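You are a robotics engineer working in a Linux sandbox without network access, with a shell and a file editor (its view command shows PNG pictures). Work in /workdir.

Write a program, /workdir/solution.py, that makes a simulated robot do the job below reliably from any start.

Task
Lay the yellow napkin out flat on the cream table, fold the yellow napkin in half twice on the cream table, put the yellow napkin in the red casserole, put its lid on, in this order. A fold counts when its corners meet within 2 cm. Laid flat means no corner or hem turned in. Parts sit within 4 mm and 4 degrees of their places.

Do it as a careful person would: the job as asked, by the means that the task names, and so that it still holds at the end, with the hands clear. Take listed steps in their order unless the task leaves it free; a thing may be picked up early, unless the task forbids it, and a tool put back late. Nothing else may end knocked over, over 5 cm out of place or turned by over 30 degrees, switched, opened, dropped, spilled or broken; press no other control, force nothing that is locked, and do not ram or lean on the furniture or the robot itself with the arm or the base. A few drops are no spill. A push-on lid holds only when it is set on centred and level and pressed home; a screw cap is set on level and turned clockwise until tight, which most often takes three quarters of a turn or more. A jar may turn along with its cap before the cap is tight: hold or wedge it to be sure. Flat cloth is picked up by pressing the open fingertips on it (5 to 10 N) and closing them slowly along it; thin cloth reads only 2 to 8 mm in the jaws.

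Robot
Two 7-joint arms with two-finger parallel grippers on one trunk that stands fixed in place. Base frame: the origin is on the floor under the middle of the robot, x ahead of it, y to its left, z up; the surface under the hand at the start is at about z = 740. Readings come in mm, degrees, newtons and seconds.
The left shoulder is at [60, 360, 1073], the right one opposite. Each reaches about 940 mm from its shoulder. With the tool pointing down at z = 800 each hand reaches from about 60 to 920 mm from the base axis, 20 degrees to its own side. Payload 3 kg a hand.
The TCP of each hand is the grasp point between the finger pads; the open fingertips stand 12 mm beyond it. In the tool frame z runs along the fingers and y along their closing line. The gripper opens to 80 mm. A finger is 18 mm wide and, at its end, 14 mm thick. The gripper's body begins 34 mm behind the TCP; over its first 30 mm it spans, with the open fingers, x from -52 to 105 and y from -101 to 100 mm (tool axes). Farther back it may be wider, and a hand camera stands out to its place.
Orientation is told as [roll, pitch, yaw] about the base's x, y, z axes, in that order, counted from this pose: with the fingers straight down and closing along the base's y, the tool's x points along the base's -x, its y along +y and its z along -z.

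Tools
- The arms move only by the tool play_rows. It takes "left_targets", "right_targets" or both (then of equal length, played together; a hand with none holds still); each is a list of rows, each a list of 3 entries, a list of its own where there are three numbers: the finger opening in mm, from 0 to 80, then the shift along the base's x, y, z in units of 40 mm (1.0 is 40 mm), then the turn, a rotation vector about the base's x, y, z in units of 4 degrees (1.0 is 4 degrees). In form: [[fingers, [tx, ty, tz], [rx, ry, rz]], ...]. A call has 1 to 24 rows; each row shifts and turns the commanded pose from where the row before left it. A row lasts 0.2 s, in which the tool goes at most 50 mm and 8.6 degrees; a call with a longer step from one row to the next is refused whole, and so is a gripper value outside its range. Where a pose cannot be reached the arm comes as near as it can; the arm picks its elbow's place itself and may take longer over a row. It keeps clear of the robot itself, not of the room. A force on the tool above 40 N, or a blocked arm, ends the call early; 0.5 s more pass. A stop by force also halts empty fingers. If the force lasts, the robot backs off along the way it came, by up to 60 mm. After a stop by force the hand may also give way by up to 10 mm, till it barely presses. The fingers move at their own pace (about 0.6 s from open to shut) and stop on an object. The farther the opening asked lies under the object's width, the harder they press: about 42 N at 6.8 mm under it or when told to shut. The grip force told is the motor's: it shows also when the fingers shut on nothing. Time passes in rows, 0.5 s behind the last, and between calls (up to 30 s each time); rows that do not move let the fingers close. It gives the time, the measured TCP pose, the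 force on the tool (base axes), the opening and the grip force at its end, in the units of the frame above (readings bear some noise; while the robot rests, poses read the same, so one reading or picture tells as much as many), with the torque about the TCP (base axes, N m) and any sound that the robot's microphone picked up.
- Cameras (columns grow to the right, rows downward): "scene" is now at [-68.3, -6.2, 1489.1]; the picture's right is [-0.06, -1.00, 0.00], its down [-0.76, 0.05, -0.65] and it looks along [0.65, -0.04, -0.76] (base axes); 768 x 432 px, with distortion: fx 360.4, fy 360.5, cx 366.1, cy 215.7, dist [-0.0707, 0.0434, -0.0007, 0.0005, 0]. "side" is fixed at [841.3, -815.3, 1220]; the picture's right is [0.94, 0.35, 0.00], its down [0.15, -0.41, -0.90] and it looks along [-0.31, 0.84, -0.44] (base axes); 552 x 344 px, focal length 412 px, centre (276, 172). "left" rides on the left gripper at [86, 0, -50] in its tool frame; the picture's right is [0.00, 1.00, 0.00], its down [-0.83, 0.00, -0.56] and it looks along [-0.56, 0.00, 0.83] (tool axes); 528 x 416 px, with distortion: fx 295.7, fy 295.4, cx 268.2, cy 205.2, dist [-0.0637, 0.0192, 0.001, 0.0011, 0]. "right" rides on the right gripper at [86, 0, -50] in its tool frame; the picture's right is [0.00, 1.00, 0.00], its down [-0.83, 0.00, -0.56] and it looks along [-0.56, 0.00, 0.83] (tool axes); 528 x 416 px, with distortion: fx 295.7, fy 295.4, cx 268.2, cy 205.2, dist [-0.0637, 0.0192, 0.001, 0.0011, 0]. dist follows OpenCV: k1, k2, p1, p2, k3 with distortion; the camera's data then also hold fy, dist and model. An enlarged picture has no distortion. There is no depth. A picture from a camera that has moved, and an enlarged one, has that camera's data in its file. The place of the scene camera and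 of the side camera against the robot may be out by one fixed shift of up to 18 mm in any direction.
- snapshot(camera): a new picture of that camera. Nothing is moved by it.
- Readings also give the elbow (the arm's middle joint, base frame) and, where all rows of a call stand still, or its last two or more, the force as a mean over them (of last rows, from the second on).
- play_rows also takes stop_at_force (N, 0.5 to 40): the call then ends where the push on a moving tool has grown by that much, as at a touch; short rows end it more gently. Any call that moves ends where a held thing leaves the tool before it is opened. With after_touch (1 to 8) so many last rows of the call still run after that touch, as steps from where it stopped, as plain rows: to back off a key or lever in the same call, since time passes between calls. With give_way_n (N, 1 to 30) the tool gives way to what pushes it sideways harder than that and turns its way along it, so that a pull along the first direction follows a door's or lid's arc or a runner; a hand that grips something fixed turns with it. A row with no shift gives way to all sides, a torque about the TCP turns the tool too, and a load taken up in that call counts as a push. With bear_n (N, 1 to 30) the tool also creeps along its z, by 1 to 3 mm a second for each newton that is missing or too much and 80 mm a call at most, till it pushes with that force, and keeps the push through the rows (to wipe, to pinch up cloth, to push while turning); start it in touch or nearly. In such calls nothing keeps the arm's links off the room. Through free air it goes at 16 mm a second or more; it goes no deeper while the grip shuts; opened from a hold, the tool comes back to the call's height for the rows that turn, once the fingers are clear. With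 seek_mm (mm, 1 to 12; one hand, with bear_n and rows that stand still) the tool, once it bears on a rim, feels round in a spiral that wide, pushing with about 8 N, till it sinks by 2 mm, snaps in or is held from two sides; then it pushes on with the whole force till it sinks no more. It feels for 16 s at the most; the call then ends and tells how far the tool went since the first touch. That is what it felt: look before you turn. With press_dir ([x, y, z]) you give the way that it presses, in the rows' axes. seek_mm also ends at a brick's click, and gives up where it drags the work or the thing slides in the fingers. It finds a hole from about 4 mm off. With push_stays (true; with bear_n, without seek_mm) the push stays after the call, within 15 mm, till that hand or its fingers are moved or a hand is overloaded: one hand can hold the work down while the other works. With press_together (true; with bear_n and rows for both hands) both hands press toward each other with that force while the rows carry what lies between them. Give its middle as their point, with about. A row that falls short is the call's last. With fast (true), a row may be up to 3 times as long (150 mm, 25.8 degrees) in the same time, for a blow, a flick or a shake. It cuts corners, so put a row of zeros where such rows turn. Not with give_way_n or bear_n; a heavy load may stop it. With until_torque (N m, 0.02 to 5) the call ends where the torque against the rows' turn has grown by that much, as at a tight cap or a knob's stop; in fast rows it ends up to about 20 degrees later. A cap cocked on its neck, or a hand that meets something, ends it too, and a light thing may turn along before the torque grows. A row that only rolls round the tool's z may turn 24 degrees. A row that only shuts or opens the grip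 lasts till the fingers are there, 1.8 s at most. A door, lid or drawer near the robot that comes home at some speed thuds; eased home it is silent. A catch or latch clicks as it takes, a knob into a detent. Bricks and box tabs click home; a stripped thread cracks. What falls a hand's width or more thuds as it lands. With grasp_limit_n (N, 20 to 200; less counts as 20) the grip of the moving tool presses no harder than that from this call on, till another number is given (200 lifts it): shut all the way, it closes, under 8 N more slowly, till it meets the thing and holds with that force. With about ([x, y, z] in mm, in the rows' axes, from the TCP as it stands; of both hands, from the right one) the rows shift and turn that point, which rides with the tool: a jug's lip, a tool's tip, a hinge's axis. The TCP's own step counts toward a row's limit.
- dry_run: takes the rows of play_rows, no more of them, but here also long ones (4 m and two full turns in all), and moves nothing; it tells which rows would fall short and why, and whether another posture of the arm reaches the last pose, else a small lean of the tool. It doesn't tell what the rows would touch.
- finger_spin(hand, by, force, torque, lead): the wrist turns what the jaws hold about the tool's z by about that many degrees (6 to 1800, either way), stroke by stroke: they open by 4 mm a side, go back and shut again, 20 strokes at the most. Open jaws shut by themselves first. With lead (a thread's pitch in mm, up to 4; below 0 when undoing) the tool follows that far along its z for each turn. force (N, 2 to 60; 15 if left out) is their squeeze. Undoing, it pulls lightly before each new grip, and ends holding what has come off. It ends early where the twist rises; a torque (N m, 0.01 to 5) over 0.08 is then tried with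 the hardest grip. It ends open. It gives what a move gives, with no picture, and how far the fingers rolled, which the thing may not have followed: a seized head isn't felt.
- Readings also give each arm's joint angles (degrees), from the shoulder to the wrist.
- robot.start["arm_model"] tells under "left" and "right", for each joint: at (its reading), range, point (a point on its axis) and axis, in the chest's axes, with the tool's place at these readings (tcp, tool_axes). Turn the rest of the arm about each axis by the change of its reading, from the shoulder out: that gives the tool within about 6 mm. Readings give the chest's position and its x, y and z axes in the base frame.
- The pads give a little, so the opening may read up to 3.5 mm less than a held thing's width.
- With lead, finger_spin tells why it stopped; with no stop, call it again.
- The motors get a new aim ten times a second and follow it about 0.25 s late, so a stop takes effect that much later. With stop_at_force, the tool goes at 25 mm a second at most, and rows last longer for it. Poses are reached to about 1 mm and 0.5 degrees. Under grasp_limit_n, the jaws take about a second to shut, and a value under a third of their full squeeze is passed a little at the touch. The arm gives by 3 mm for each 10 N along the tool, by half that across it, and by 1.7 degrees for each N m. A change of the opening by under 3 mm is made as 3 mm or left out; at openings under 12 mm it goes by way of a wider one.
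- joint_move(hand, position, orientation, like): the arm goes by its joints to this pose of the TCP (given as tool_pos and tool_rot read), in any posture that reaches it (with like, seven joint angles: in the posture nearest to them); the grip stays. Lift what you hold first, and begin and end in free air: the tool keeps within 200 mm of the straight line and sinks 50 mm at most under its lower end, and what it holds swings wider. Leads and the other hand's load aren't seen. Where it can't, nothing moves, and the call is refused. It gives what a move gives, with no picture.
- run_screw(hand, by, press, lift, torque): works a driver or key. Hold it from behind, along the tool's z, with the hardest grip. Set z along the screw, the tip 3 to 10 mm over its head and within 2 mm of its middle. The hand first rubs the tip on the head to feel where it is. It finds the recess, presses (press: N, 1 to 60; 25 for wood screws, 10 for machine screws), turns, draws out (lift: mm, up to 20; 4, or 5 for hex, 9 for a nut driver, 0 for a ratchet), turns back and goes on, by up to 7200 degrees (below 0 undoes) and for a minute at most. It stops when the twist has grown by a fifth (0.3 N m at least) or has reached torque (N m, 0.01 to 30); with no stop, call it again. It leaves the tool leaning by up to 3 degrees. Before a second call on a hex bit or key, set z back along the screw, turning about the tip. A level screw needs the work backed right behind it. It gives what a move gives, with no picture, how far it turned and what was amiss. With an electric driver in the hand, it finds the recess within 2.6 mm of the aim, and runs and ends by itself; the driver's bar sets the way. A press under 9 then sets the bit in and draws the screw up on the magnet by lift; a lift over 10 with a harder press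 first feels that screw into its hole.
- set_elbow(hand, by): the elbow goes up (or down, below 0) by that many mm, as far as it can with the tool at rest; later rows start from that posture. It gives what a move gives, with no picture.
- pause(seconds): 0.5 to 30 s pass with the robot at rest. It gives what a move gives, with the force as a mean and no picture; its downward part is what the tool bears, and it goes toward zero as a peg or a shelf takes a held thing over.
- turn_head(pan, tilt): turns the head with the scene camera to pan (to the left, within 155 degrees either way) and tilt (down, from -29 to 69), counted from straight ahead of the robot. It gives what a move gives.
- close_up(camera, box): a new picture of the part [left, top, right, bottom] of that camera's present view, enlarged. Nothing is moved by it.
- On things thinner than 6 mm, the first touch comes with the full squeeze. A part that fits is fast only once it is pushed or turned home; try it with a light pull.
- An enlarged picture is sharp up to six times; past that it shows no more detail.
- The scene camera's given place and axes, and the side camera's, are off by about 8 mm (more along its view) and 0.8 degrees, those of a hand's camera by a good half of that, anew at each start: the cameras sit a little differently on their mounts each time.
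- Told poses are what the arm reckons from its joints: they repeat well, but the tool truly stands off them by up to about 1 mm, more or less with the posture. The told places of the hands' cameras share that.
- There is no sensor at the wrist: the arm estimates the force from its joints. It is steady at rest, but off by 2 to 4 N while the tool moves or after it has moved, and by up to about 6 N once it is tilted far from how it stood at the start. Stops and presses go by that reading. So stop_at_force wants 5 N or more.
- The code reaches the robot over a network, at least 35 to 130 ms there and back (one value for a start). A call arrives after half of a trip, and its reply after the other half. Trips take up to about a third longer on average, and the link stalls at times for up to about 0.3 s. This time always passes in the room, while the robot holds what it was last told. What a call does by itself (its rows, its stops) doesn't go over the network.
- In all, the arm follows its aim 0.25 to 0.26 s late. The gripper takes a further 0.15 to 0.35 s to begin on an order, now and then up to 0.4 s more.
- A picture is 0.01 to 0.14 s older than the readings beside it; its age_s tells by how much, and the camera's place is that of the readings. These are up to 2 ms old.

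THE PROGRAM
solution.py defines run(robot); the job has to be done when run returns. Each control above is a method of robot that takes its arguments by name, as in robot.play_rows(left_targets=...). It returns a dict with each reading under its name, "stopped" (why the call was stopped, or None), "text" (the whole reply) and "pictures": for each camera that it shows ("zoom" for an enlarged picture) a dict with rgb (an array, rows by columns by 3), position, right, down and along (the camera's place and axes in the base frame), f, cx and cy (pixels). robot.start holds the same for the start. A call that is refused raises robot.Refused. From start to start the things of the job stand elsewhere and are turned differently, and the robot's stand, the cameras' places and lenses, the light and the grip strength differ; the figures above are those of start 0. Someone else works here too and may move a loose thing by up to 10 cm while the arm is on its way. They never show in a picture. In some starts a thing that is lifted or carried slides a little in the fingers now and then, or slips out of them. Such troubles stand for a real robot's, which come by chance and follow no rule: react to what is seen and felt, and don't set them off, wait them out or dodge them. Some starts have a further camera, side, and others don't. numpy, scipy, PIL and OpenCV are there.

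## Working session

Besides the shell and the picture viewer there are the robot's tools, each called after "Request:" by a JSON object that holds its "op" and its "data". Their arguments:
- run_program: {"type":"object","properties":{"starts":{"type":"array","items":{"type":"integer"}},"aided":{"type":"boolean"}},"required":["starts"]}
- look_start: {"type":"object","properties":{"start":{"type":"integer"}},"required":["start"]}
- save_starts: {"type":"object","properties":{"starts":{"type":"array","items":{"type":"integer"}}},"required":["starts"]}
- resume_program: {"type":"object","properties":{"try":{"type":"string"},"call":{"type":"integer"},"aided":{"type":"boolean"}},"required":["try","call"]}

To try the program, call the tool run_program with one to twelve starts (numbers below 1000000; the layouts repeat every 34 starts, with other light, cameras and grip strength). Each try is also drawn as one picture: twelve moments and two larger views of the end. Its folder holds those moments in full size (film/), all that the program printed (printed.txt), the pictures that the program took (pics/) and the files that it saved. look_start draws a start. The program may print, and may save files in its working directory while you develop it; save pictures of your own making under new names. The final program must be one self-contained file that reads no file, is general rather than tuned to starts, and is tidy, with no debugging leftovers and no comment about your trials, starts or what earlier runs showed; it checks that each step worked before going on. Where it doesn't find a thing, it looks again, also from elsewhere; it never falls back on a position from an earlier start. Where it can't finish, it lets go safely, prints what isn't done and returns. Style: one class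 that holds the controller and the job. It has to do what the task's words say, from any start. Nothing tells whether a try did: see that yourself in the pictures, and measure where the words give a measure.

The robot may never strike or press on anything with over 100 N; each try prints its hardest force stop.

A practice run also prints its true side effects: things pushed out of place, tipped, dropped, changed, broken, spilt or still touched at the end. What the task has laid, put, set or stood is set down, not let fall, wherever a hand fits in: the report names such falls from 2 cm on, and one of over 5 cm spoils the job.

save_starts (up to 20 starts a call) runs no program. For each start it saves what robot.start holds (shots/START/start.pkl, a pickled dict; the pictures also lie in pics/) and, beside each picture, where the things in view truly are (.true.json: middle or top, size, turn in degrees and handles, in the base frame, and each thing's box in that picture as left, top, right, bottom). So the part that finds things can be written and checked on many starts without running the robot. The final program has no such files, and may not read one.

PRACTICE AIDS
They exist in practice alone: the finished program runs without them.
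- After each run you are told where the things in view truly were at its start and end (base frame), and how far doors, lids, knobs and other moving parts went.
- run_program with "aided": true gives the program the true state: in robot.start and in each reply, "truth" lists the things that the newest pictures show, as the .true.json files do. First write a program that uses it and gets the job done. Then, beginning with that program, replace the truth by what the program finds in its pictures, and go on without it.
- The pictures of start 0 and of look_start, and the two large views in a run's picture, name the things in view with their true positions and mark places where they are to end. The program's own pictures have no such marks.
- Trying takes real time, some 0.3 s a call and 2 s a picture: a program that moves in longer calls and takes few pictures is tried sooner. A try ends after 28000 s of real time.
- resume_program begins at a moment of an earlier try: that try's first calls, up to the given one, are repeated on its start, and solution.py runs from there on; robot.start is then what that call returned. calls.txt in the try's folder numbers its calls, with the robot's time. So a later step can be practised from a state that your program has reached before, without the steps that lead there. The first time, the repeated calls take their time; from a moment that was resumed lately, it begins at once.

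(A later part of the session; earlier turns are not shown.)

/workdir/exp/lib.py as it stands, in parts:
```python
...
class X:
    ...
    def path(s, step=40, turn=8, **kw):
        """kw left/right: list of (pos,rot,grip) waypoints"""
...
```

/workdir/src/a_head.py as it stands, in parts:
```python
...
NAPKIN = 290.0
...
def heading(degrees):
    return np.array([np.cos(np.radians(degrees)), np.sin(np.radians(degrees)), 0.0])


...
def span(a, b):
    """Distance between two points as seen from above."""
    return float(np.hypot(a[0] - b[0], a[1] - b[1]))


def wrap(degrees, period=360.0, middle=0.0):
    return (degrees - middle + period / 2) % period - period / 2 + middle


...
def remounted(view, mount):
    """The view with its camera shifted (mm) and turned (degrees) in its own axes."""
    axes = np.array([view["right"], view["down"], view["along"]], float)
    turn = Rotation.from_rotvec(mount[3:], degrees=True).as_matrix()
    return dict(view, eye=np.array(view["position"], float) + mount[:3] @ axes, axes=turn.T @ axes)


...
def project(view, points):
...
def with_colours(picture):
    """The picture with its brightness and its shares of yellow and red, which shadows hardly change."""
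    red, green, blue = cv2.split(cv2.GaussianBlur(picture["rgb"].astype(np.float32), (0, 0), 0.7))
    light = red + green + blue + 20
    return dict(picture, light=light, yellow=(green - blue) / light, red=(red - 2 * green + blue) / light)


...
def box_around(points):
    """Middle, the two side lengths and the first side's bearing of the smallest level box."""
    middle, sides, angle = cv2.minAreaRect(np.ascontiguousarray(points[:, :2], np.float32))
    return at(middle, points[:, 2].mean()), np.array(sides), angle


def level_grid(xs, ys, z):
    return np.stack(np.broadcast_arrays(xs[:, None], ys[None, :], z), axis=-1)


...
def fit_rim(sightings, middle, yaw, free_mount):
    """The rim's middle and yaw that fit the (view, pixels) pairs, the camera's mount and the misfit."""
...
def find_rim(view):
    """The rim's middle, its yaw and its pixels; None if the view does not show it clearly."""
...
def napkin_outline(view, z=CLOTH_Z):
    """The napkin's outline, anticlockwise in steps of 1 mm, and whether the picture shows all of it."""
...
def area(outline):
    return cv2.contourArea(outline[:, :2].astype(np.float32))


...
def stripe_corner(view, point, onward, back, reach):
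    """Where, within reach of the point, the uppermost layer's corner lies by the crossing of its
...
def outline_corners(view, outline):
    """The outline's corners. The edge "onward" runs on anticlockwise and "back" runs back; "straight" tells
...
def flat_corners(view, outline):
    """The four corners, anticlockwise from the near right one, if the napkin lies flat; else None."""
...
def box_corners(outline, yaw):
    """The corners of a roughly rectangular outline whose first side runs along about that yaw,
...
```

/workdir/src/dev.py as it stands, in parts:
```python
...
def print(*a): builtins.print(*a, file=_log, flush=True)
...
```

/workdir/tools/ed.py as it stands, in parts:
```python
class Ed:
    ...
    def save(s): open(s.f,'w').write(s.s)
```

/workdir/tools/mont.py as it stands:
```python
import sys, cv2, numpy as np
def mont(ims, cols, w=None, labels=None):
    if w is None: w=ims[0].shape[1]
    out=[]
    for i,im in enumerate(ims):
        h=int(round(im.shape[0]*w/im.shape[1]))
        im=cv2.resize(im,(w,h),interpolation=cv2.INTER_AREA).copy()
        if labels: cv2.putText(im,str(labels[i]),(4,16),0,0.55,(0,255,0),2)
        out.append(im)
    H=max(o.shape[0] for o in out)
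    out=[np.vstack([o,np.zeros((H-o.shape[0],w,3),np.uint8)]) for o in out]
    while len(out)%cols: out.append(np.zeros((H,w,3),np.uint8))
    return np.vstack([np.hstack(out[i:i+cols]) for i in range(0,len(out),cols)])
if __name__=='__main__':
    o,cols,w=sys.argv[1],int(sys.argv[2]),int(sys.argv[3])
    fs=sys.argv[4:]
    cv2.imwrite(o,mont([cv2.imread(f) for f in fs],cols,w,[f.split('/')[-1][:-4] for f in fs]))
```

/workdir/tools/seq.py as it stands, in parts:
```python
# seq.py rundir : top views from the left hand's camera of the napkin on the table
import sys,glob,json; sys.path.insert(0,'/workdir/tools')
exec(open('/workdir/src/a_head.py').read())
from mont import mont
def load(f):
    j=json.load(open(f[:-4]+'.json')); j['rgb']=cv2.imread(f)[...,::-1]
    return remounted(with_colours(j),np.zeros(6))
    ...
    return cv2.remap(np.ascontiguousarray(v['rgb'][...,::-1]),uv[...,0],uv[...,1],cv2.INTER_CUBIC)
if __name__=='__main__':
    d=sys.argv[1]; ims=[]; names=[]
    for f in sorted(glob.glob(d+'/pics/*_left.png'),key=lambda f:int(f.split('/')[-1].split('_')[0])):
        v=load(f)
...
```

View /workdir/view/m0.png

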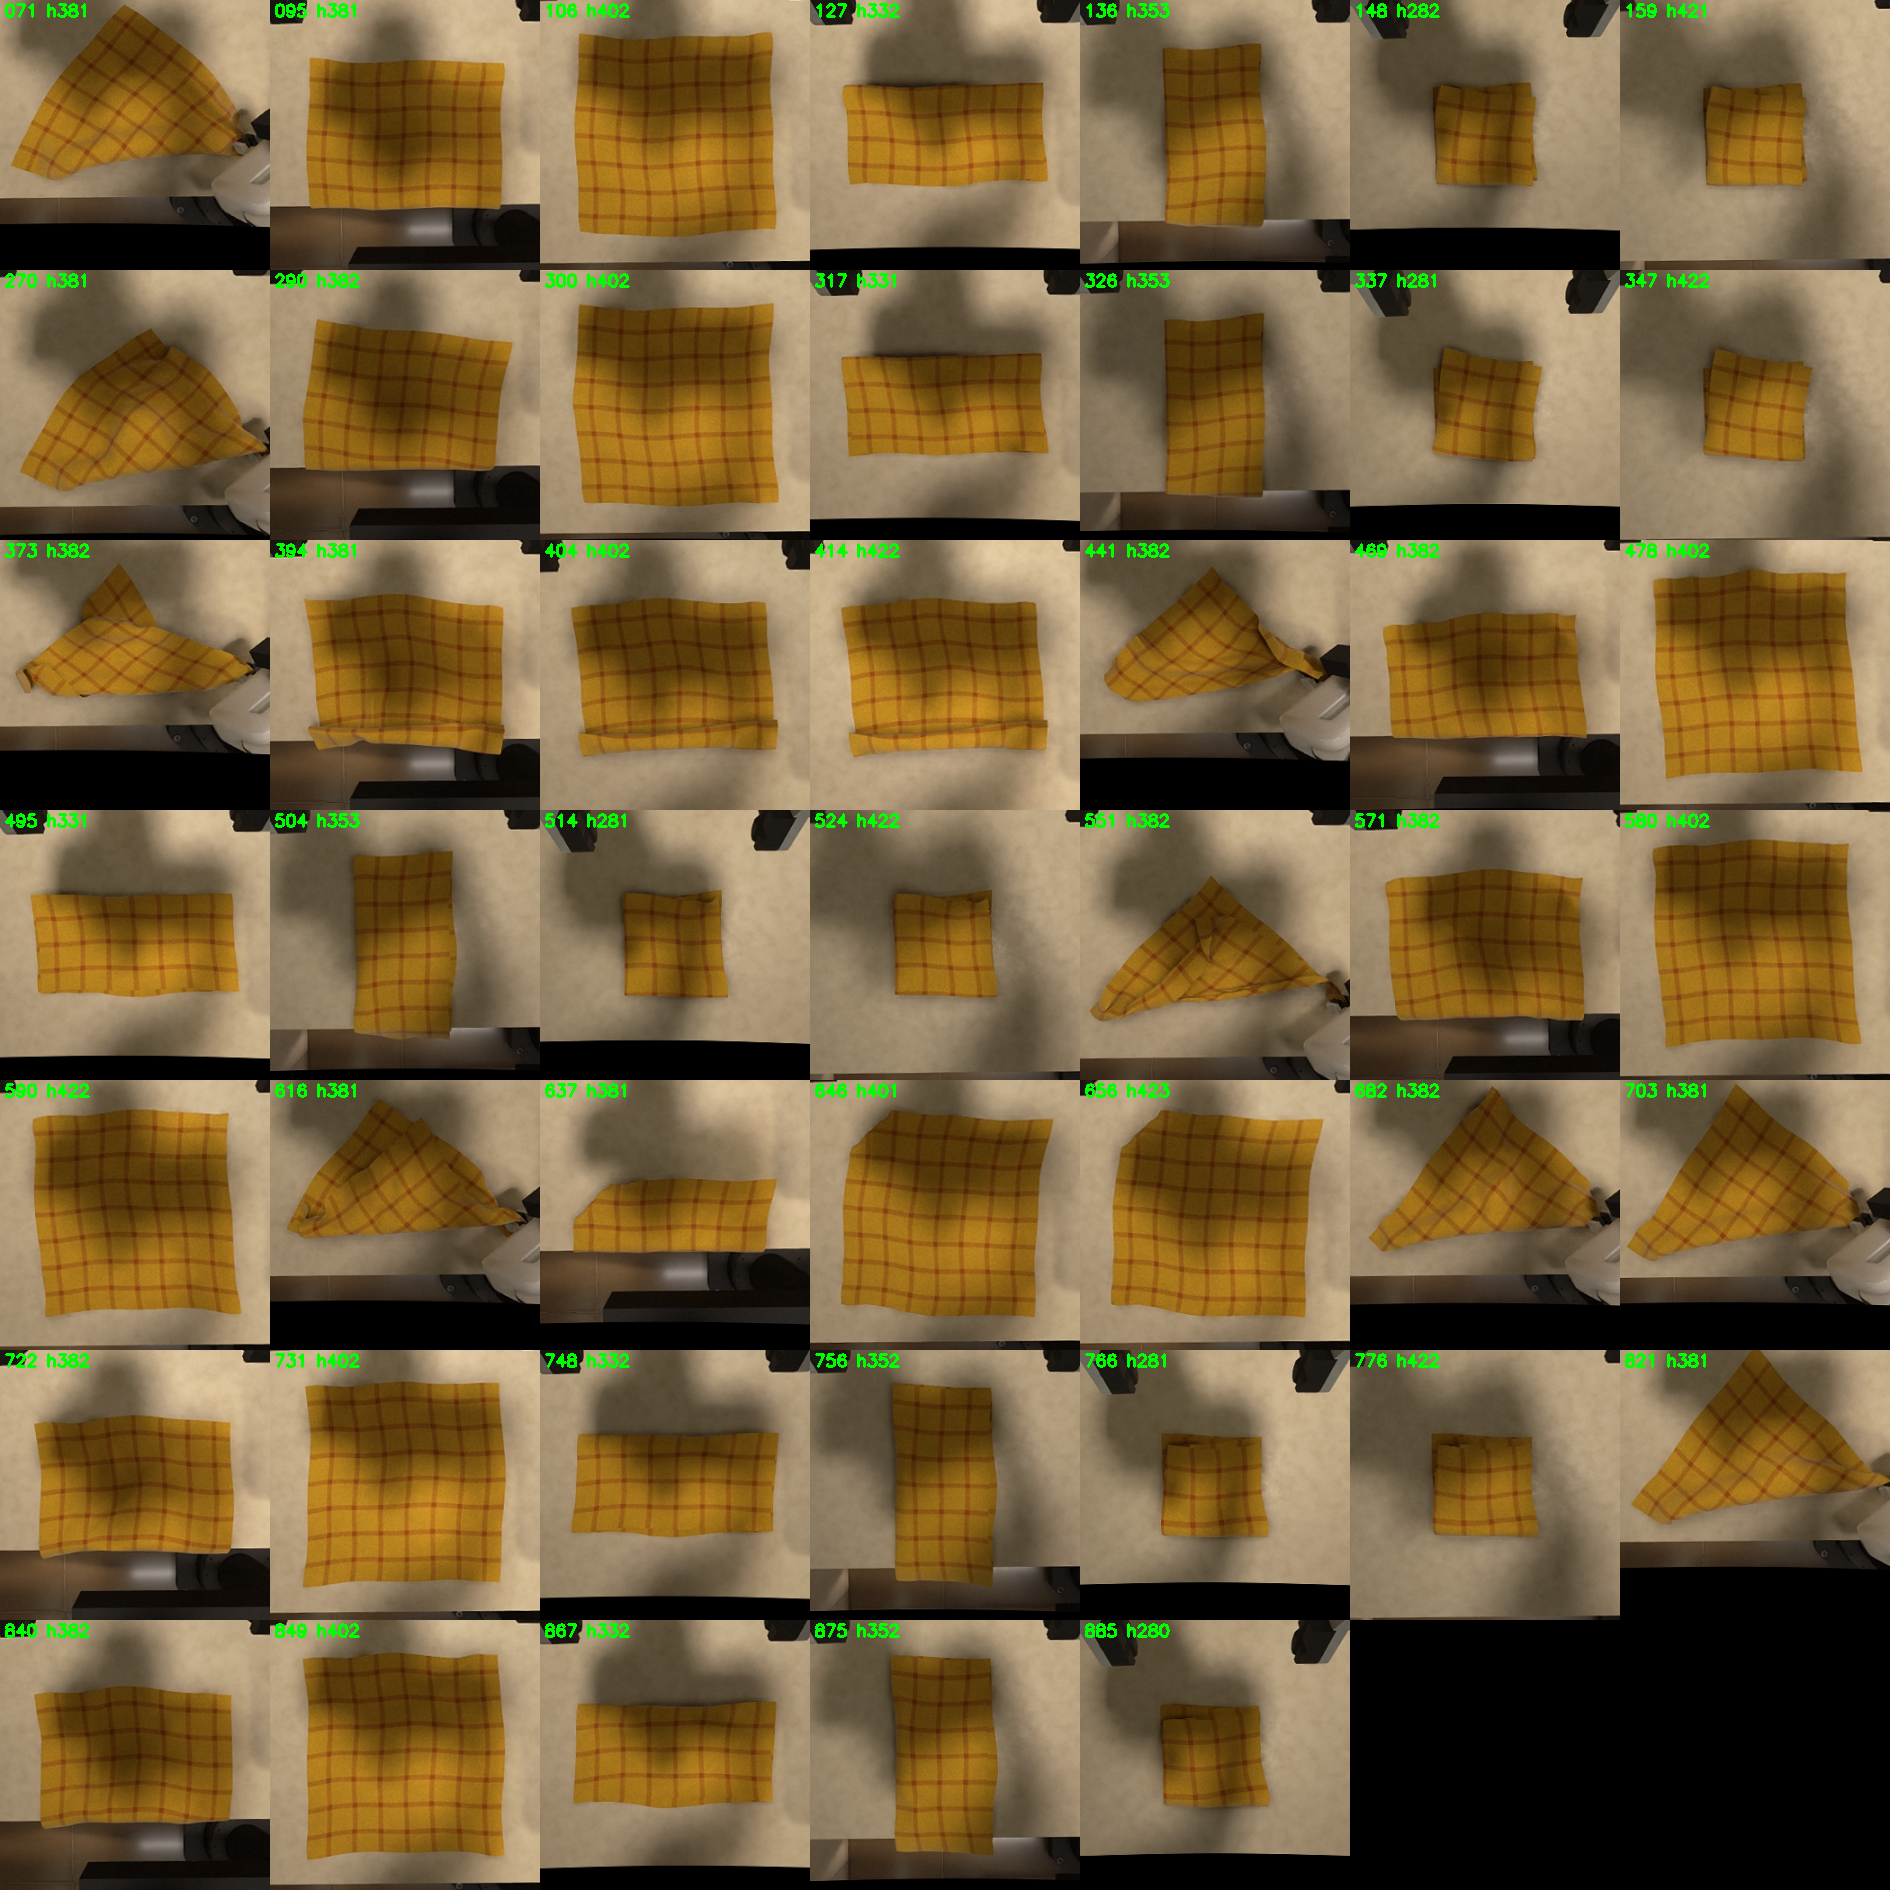

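View /workdir/view/m1.png

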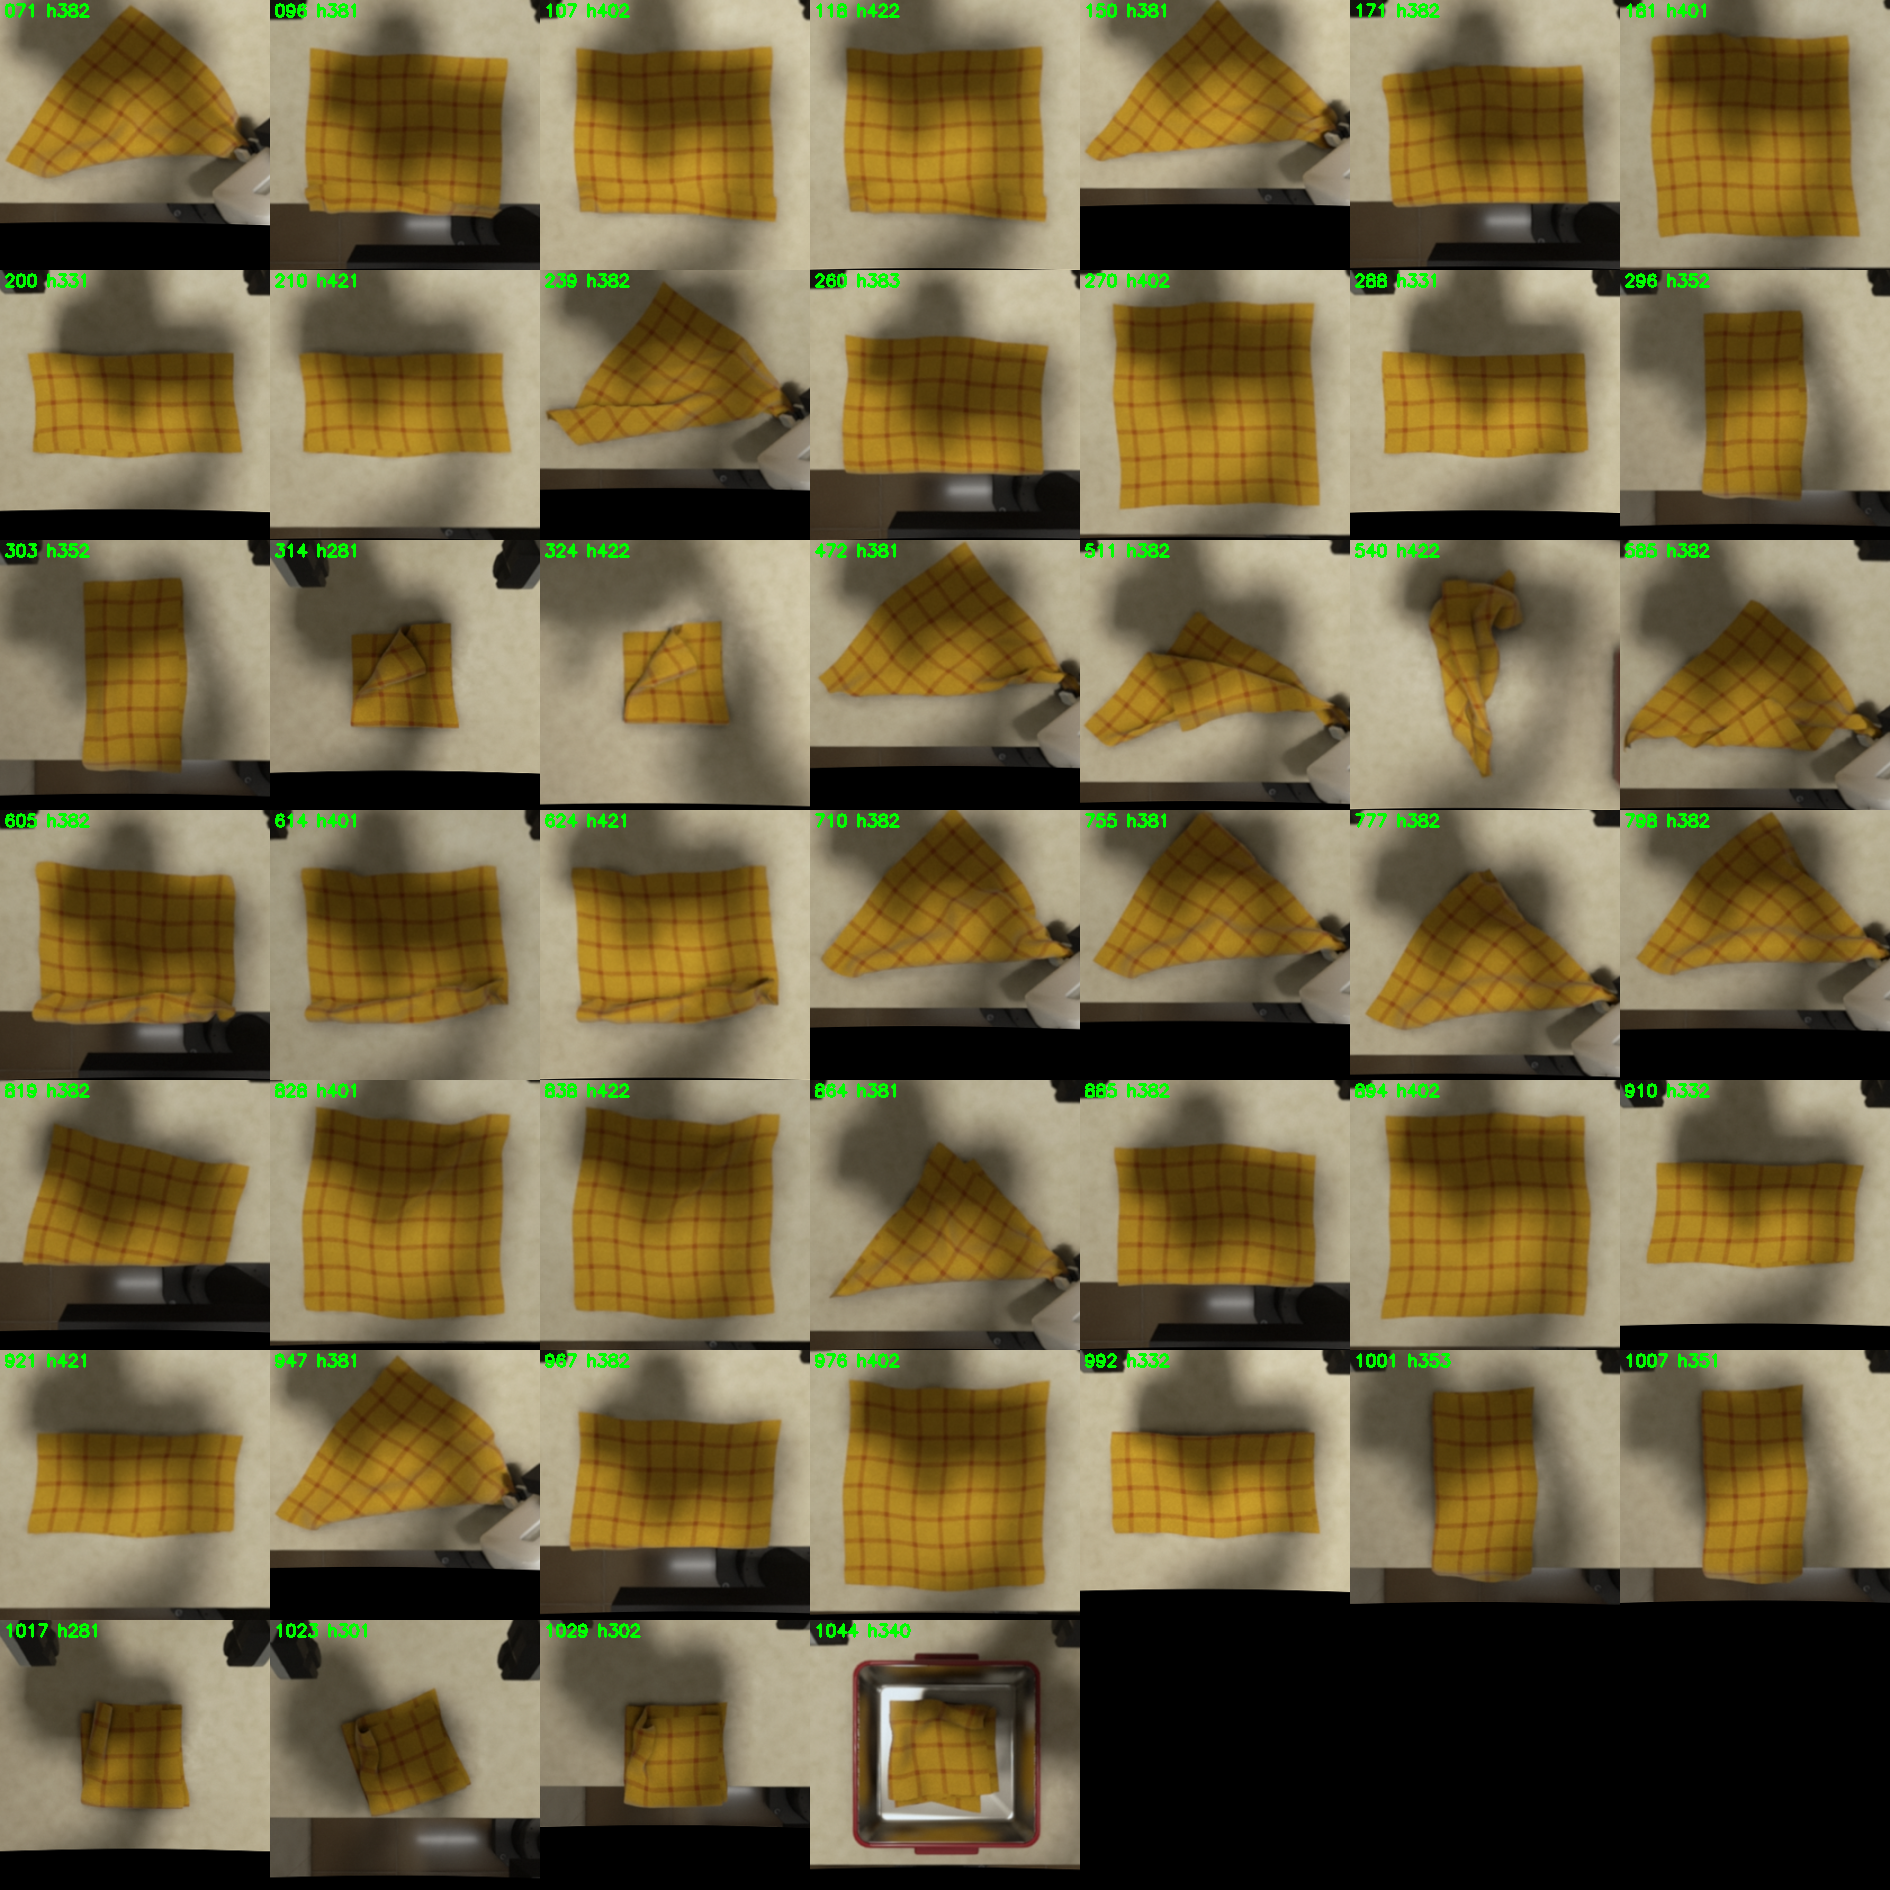

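```bash
cd /workdir; cat > tools/diag.py <<'E'
import sys,glob,json,pickle,os; sys.path.insert(0,'/workdir/tools')
exec(open('/workdir/src/a_head.py').read())
np.set_printoptions(precision=1,suppress=True,linewidth=200)
def raw(f):
    j=json.load(open(f[:-4]+'.json')); j['rgb']=cv2.imread(f)[...,::-1]; return with_colours(j)
num=lambda f:int(f.split('/')[-1].split('_')[0])
def views(d):
    fs=sorted(glob.glob(d+'/pics/*_left.png'),key=num); S=[]
    if not os.path.exists(d+'/mount.npy'):
        for f in fs[1:12]:
            v=remounted(raw(f),np.zeros(6)); r=find_rim(v)
            if r and len(S)<4: S.append((v,r[2])); last=r
        np.save(d+'/mount.npy',fit_rim(S,last[0],last[1],True)[2])
    m=np.load(d+'/mount.npy')
    for f in fs:
        v=remounted(raw(f),m)
        if v['along'][2]<-0.8: yield num(f),v,json.load(open(f[:-4]+'.json'))['position'][2]-742
if __name__=='__main__':
  for d in sys.argv[1:]:
    print(d)
    for n,v,h in views(d):
        o,w=napkin_outline(v)
        if o is None or not w or area(o)<15000: continue
        if abs(h-401)<4:
            C=outline_corners(v,o); P=np.array([c['point'] for c in C if c['real']>0.3])
            print(n,'FLAT',flat_corners(v,o) is not None,np.array([c['real'] for c in C])*100,f'area {area(o)/NAPKIN**2:.2f}', *((np.linalg.norm(P-np.roll(P,1,0),axis=1), round(span(P[0],P[2])-span(P[1],P[3]))) if len(P)==4 else ()))
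        for hh,name,meet in ((331,'F1',[0,3]),(281,'F2',[1])):
            if abs(h-hh)<4:
                c,y=box_corners(o,0); T=[stripe_corner(v,c[k],heading(y+90*k),heading(y+90*k+90),24) for k in meet]
                print(n,name,np.linalg.norm(c-np.roll(c,-1,0),axis=1),f'fill {area(o)/area(c):.3f}',[((t-c[k])[:2].round().tolist(),round(span(t,c[k]),1),round(m,2)) for k,(t,m) in zip(meet,T)], c[1,:2] if name=='F2' else '')
        if abs(h-352)<4:
            _,s,a=box_around(o); c,y=box_corners(o,wrap(a+90*np.argmin(s),180,45)); print(n,'  strip far',c[0,:2],'near',c[3,:2])
E
python3 tools/diag.py runs/139_start194 runs/139_start196; python3 tools/diag.py runs/139_start18* runs/139_start19[0-35789] | grep -v strip
```

```text
runs/139_start194
106 FLAT True [93.3 75.9 92.1 93.5] area 1.03 [296.9 295.9 291.  297.8] -3
127 F1 [150.1 304.6 148.1 302.6] fill 0.974 [([2.0, 13.0], 13.2, 0.92), ([-2.0, 2.0], 2.8, 0.93)] 
136   strip far [517.3 614.1] near [242.  612.9]
148 F2 [158.5 153.4 150.  153.7] fill 0.946 [([-21.0, 7.0], 22.1, 0.87)] [517.5 610.5]
300 FLAT True [93.7 80.3 91.  94.5] area 1.03 [296.  300.3 292.8 297.6] 7
317 F1 [151.  304.  149.4 303.1] fill 0.963 [([3.0, 14.0], 14.3, 0.9), ([2.0, -4.0], 4.5, 0.93)] 
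326   strip far [518.5 614.9] near [242.8 618.1]
337 F2 [148.6 150.  162.1 154.6] fill 0.987 [([-1.0, 10.0], 10.2, 0.89)] [511.7 599. ]
404 FLAT False [49.9 93.5 93.1  6.7] area 0.76
478 FLAT True [84.7 91.3 92.9 93.8] area 1.03 [295.9 299.4 288.8 300.3] 21
495 F1 [147.9 302.9 148.6 303.6] fill 0.996 [([7.0, 10.0], 12.2, 0.87), ([8.0, -1.0], 8.1, 0.91)] 
504   strip far [517.3 612.9] near [235.7 615.7]
514 F2 [163.  150.  157.9 157.9] fill 0.936 [([-12.0, 2.0], 12.2, 0.87)] [523.5 609.6]
580 FLAT False [54.7 92.2 88.5 90.5] area 1.02 [294.8 302.6 294.4 301.1] 25
646 FLAT False [ 93.5  59.7 -79.7  91.5] area 1.00
731 FLAT True [91.7 93.1 90.6 59.6] area 1.03 [298.6 299.7 289.5 305.7] -12
748 F1 [150.8 302.9 149.3 303.8] fill 0.987 [([8.0, 0.0], 8.0, 0.91), ([10.0, -12.0], 15.6, 0.87)] 
756   strip far [519.2 614.9] near [220.9 615.3]
766 F2 [149.4 152.  155.  167. ] fill 0.956 [([-19.0, -1.0], 19.0, 0.89)] [517.7 612. ]
849 FLAT True [80.2 93.7 91.2 78.1] area 1.03 [298.7 306.  290.9 304.9] 3
867 F1 [152.2 300.6 149.1 298.7] fill 0.990 [([8.0, -2.0], 8.2, 0.91), ([8.0, -9.0], 12.0, 0.89)] 
875   strip far [517.7 615.9] near [223.3 615.9]
885 F2 [150.  151.4 152.1 164.1] fill 0.969 [([-18.0, -1.0], 18.0, 0.87)] [519.  614.7]
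runs/139_start196
107 FLAT False [46.9 94.3 94.9 49.8] area 0.83 [291.7 260.  291.4 240.5] 21
181 FLAT True [91.1 95.8 84.8 96.2] area 1.02 [298.3 298.2 293.7 298.4] 18
200 F1 [148.5 303.8 147.8 309.7] fill 0.981 [([6.0, 12.0], 13.4, 0.86), ([8.0, -4.0], 8.9, 0.92)] 
270 FLAT True [90.7 95.  95.1 95.2] area 1.03 [296.5 300.5 298.7 303. ] 8
288 F1 [147.2 301.  150.6 301.7] fill 0.984 [([8.0, 7.0], 10.6, 0.89), ([8.0, -2.0], 8.2, 0.94)] 
296   strip far [517.  615.4] near [237.2 616.7]
303   strip far [520.6 614.4] near [231.2 616. ]
314 F2 [157.9 147.7 136.4 158.5] fill 0.959 [([-4.0, 0.0], 4.0, 0.88)] [533.1 615.1]
614 FLAT False [45.9 92.1 69.9 29. ] area 0.74
828 FLAT False [95.6 37.9 95.8 92.4] area 1.01 [298.  298.3 289.  302.3] -11
894 FLAT True [94.1 96.1 94.  70.2] area 1.03 [303.6 295.3 295.9 300.4] -10
910 F1 [143.5 304.2 149.5 308. ] fill 0.999 [([5.0, -2.0], 5.4, 0.92), ([8.0, -15.0], 17.0, 0.86)] 
976 FLAT True [88.3 77.7 92.9 94.9] area 1.04 [297.9 302.9 296.4 301.9] -8
992 F1 [149.5 301.4 148.6 305.7] fill 0.987 [([-1.0, 16.0], 16.0, 0.91), ([-1.0, -0.0], 1.0, 0.95)] 
1001   strip far [517.2 613.8] near [244.  614.2]
1007   strip far [519.6 615.1] near [233.9 612.5]
1017 F2 [154.6 150.4 137.4 159.8] fill 0.999 [([-10.0, 6.0], 11.7, 0.92)] [525.2 613.9]
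runs/139_start188
107 FLAT True [93.4 86.3 92.2 94.5] area 1.03 [298.1 295.2 291.  301.1] -1
128 F1 [148.4 305.3 146.8 302.6] fill 0.980 [([1.0, 12.0], 12.0, 0.92), ([-3.0, 1.0], 3.2, 0.93)] 
156 F2 [152.5 155.8 149.6 157.5] fill 0.958 [([-12.0, 9.0], 15.0, 0.88)] [520.3 606.4]
runs/139_start189
106 FLAT True [94.6 92.2 93.8 94.8] area 1.03 [298.1 296.4 289.7 298.8] 1
128 F1 [147.7 305.9 147.  303.1] fill 0.978 [([1.0, 13.0], 13.0, 0.93), ([-2.0, 1.0], 2.2, 0.94)] 
149 F2 [154.2 151.7 151.9 153.9] fill 0.967 [([-13.0, 9.0], 15.8, 0.91)] [522.5 602.2]
runs/139_start190
145 FLAT True [94.4 90.1 88.7 94.3] area 1.02 [297.9 296.3 290.1 298. ] 7
164 F1 [147.6 304.  146.4 298.8] fill 0.982 [([1.0, 9.0], 9.1, 0.93), ([-2.0, 2.0], 2.8, 0.94)] 
185 F2 [144.6 154.5 157.5 157.4] fill 0.922 [([-9.0, 11.0], 14.2, 0.88)] [517.  607.5]
runs/139_start191
108 FLAT True [94.3 90.6 93.7 95.7] area 1.03 [300.7 295.2 288.9 300.4] 6
127 F1 [146.6 303.6 146.  299.4] fill 0.997 [([-1.0, 8.0], 8.1, 0.92), ([-2.0, 0.0], 2.0, 0.94)] 
148 F2 [148.9 155.9 155.1 153. ] fill 0.948 [([-8.0, 10.0], 12.8, 0.89)] [518.8 604.5]
runs/139_start192
106 FLAT True [94.7 94.6 94.  96.2] area 1.03 [300.  293.7 288.8 299.2] 2
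126 F1 [145.4 305.3 146.8 300.2] fill 0.986 [([-1.0, 10.0], 10.0, 0.94), ([-2.0, 1.0], 2.2, 0.94)] 
147 F2 [144.2 151.3 157.6 156.9] fill 0.937 [([-6.0, 6.0], 8.5, 0.89)] [566.3 610.1]
runs/139_start193
108 FLAT True [94.4 90.9 91.3 92.9] area 1.02 [296.8 296.5 289.5 297.7] 2
127 F1 [147.9 305.  148.4 301.4] fill 0.969 [([2.0, 13.0], 13.2, 0.91), ([-2.0, 3.0], 3.6, 0.93)] 
155 F2 [151.2 154.8 140.7 156.2] fill 0.944 [([-1.0, 11.0], 11.0, 0.62)] [523.5 610. ]
runs/139_start195
108 FLAT True [94.2 83.2 93.4 95. ] area 1.02 [297.8 294.2 290.1 297.7] 4
128 F1 [146.5 305.1 148.5 301.1] fill 0.983 [([-1.0, 8.0], 8.1, 0.93), ([-3.0, -0.0], 3.0, 0.94)] 
156 F2 [149.4 156.2 154.2 154.1] fill 0.947 [([-7.0, 11.0], 13.0, 0.87)] [518.4 606.2]
runs/139_start197
107 FLAT True [95.1 92.6 93.1 95.7] area 1.02 [298.4 294.  287.6 297.8] 1
127 F1 [146.7 306.  147.5 300.5] fill 0.986 [([0.0, 11.0], 11.0, 0.92), ([-1.0, 2.0], 2.2, 0.94)] 
155 F2 [152.5 155.8 154.7 154.5] fill 0.937 [([-12.0, 10.0], 15.6, 0.89)] [567.7 603.5]
runs/139_start198
107 FLAT True [94.5 91.8 94.8 95.8] area 1.02 [299.6 296.1 289.4 298.3] 2
128 F1 [148.  304.7 147.9 301.3] fill 0.976 [([-0.0, 11.0], 11.0, 0.93), ([-3.0, 2.0], 3.6, 0.95)] 
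156 F2 [148.6 155.1 156.3 154.1] fill 0.959 [([-6.0, 9.0], 10.8, 0.89)] [518.8 606.3]
runs/139_start199
107 FLAT True [93.4 91.1 92.5 94.3] area 1.03 [298.5 295.  290.3 299.7] 1
128 F1 [146.7 305.9 147.4 301. ] fill 0.983 [([0.0, 11.0], 11.0, 0.91), ([-2.0, 2.0], 2.8, 0.93)] 
149 F2 [147.1 153.6 155.9 156.3] fill 0.967 [([-6.0, 9.0], 10.8, 0.86)] [516.6 608. ]
```

```bash
cd /workdir; cat > tools/diag2.py <<'E'
import sys; sys.path.insert(0,'/workdir/tools')
from diag import *
from mont import mont
ims=[];names=[]
for d in sys.argv[1:]:
    for n,v,h in views(d):
        if abs(h-401)>4: continue
        o,w=napkin_outline(v)
        if o is None or area(o)<0.93*NAPKIN**2: continue
        c,y=box_corners(o,0); out=[]
        for k in range(4):
            a,b=heading(y+90*k),heading(y+90*k+90)
            t,m=stripe_corner(v,c[k],a,b,14); out.append(((t-c[k])[:2].round().astype(int).tolist(),round(m,2)))
        print(d[-3:],n,out)
        m=c.mean(0); g=np.linspace(170,-170,460); uv=project(v,level_grid(m[0]+g,m[1]+g,742.)).astype(np.float32)
        ims.append(cv2.remap(np.ascontiguousarray(v['rgb'][...,::-1]),uv[...,0],uv[...,1],cv2.INTER_CUBIC)); names.append(f'{d[-3:]} {n}')
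cv2.imwrite('view/m0.png',mont(ims[:12],4,460,names[:12]))
E
python3 tools/diag2.py runs/139_start194 runs/139_start196 runs/139_start18* runs/139_start19[0-3]
```

```text
194 106 [([-4, 6], 0.93), ([-9, 8], 0.87), ([-9, 2], 0.9), ([-4, 2], 0.94)]
194 300 [([-1, 9], 0.91), ([-9, 11], 0.87), ([-9, 4], 0.91), ([-3, 3], 0.94)]
194 478 [([10, 8], 0.88), ([7, 6], 0.89), ([0, 2], 0.92), ([5, 1], 0.94)]
194 580 [([13, 10], 0.87), ([8, 5], 0.87), ([0, 2], 0.95), ([8, 4], 0.94)]
194 646 [([-3, 6], 0.93), ([-9, 15], 0.85), ([-10, -13], 0.85), ([-1, 2], 0.94)]
194 731 [([7, -3], 0.94), ([0, -6], 0.9), ([1, -9], 0.88), ([13, -11], 0.88)]
194 849 [([10, 0], 0.93), ([-2, -5], 0.94), ([1, -9], 0.92), ([12, -8], 0.88)]
196 181 [([6, 11], 0.89), ([0, 5], 0.93), ([2, -1], 0.93), ([6, 3], 0.93)]
196 270 [([9, 5], 0.9), ([2, 8], 0.93), ([0, -1], 0.92), ([6, 1], 0.95)]
196 828 [([-6, 8], 0.91), ([-14, 14], 0.7), ([-10, 6], 0.94), ([-2, 2], 0.96)]
196 894 [([5, -5], 0.93), ([2, -3], 0.96), ([0, -8], 0.93), ([7, -14], 0.88)]
196 976 [([-4, 7], 0.93), ([-14, 8], 0.86), ([-10, 1], 0.93), ([-3, 2], 0.96)]
188 107 [([-3, 6], 0.93), ([-6, 9], 0.87), ([-10, 4], 0.89), ([-4, 1], 0.94)]
189 106 [([-3, 6], 0.95), ([-7, 8], 0.91), ([-9, 3], 0.89), ([-4, 2], 0.95)]
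190 145 [([-3, 6], 0.94), ([-8, 8], 0.86), ([-10, 2], 0.82), ([-3, 2], 0.95)]
191 108 [([-2, 7], 0.94), ([-6, 9], 0.88), ([-10, 4], 0.89), ([-3, 1], 0.95)]
192 106 [([-2, 5], 0.95), ([-4, 8], 0.91), ([-10, 4], 0.89), ([-4, 0], 0.95)]
193 108 [([-3, 6], 0.94), ([-8, 8], 0.87), ([-9, 2], 0.89), ([-5, 2], 0.93)]
```

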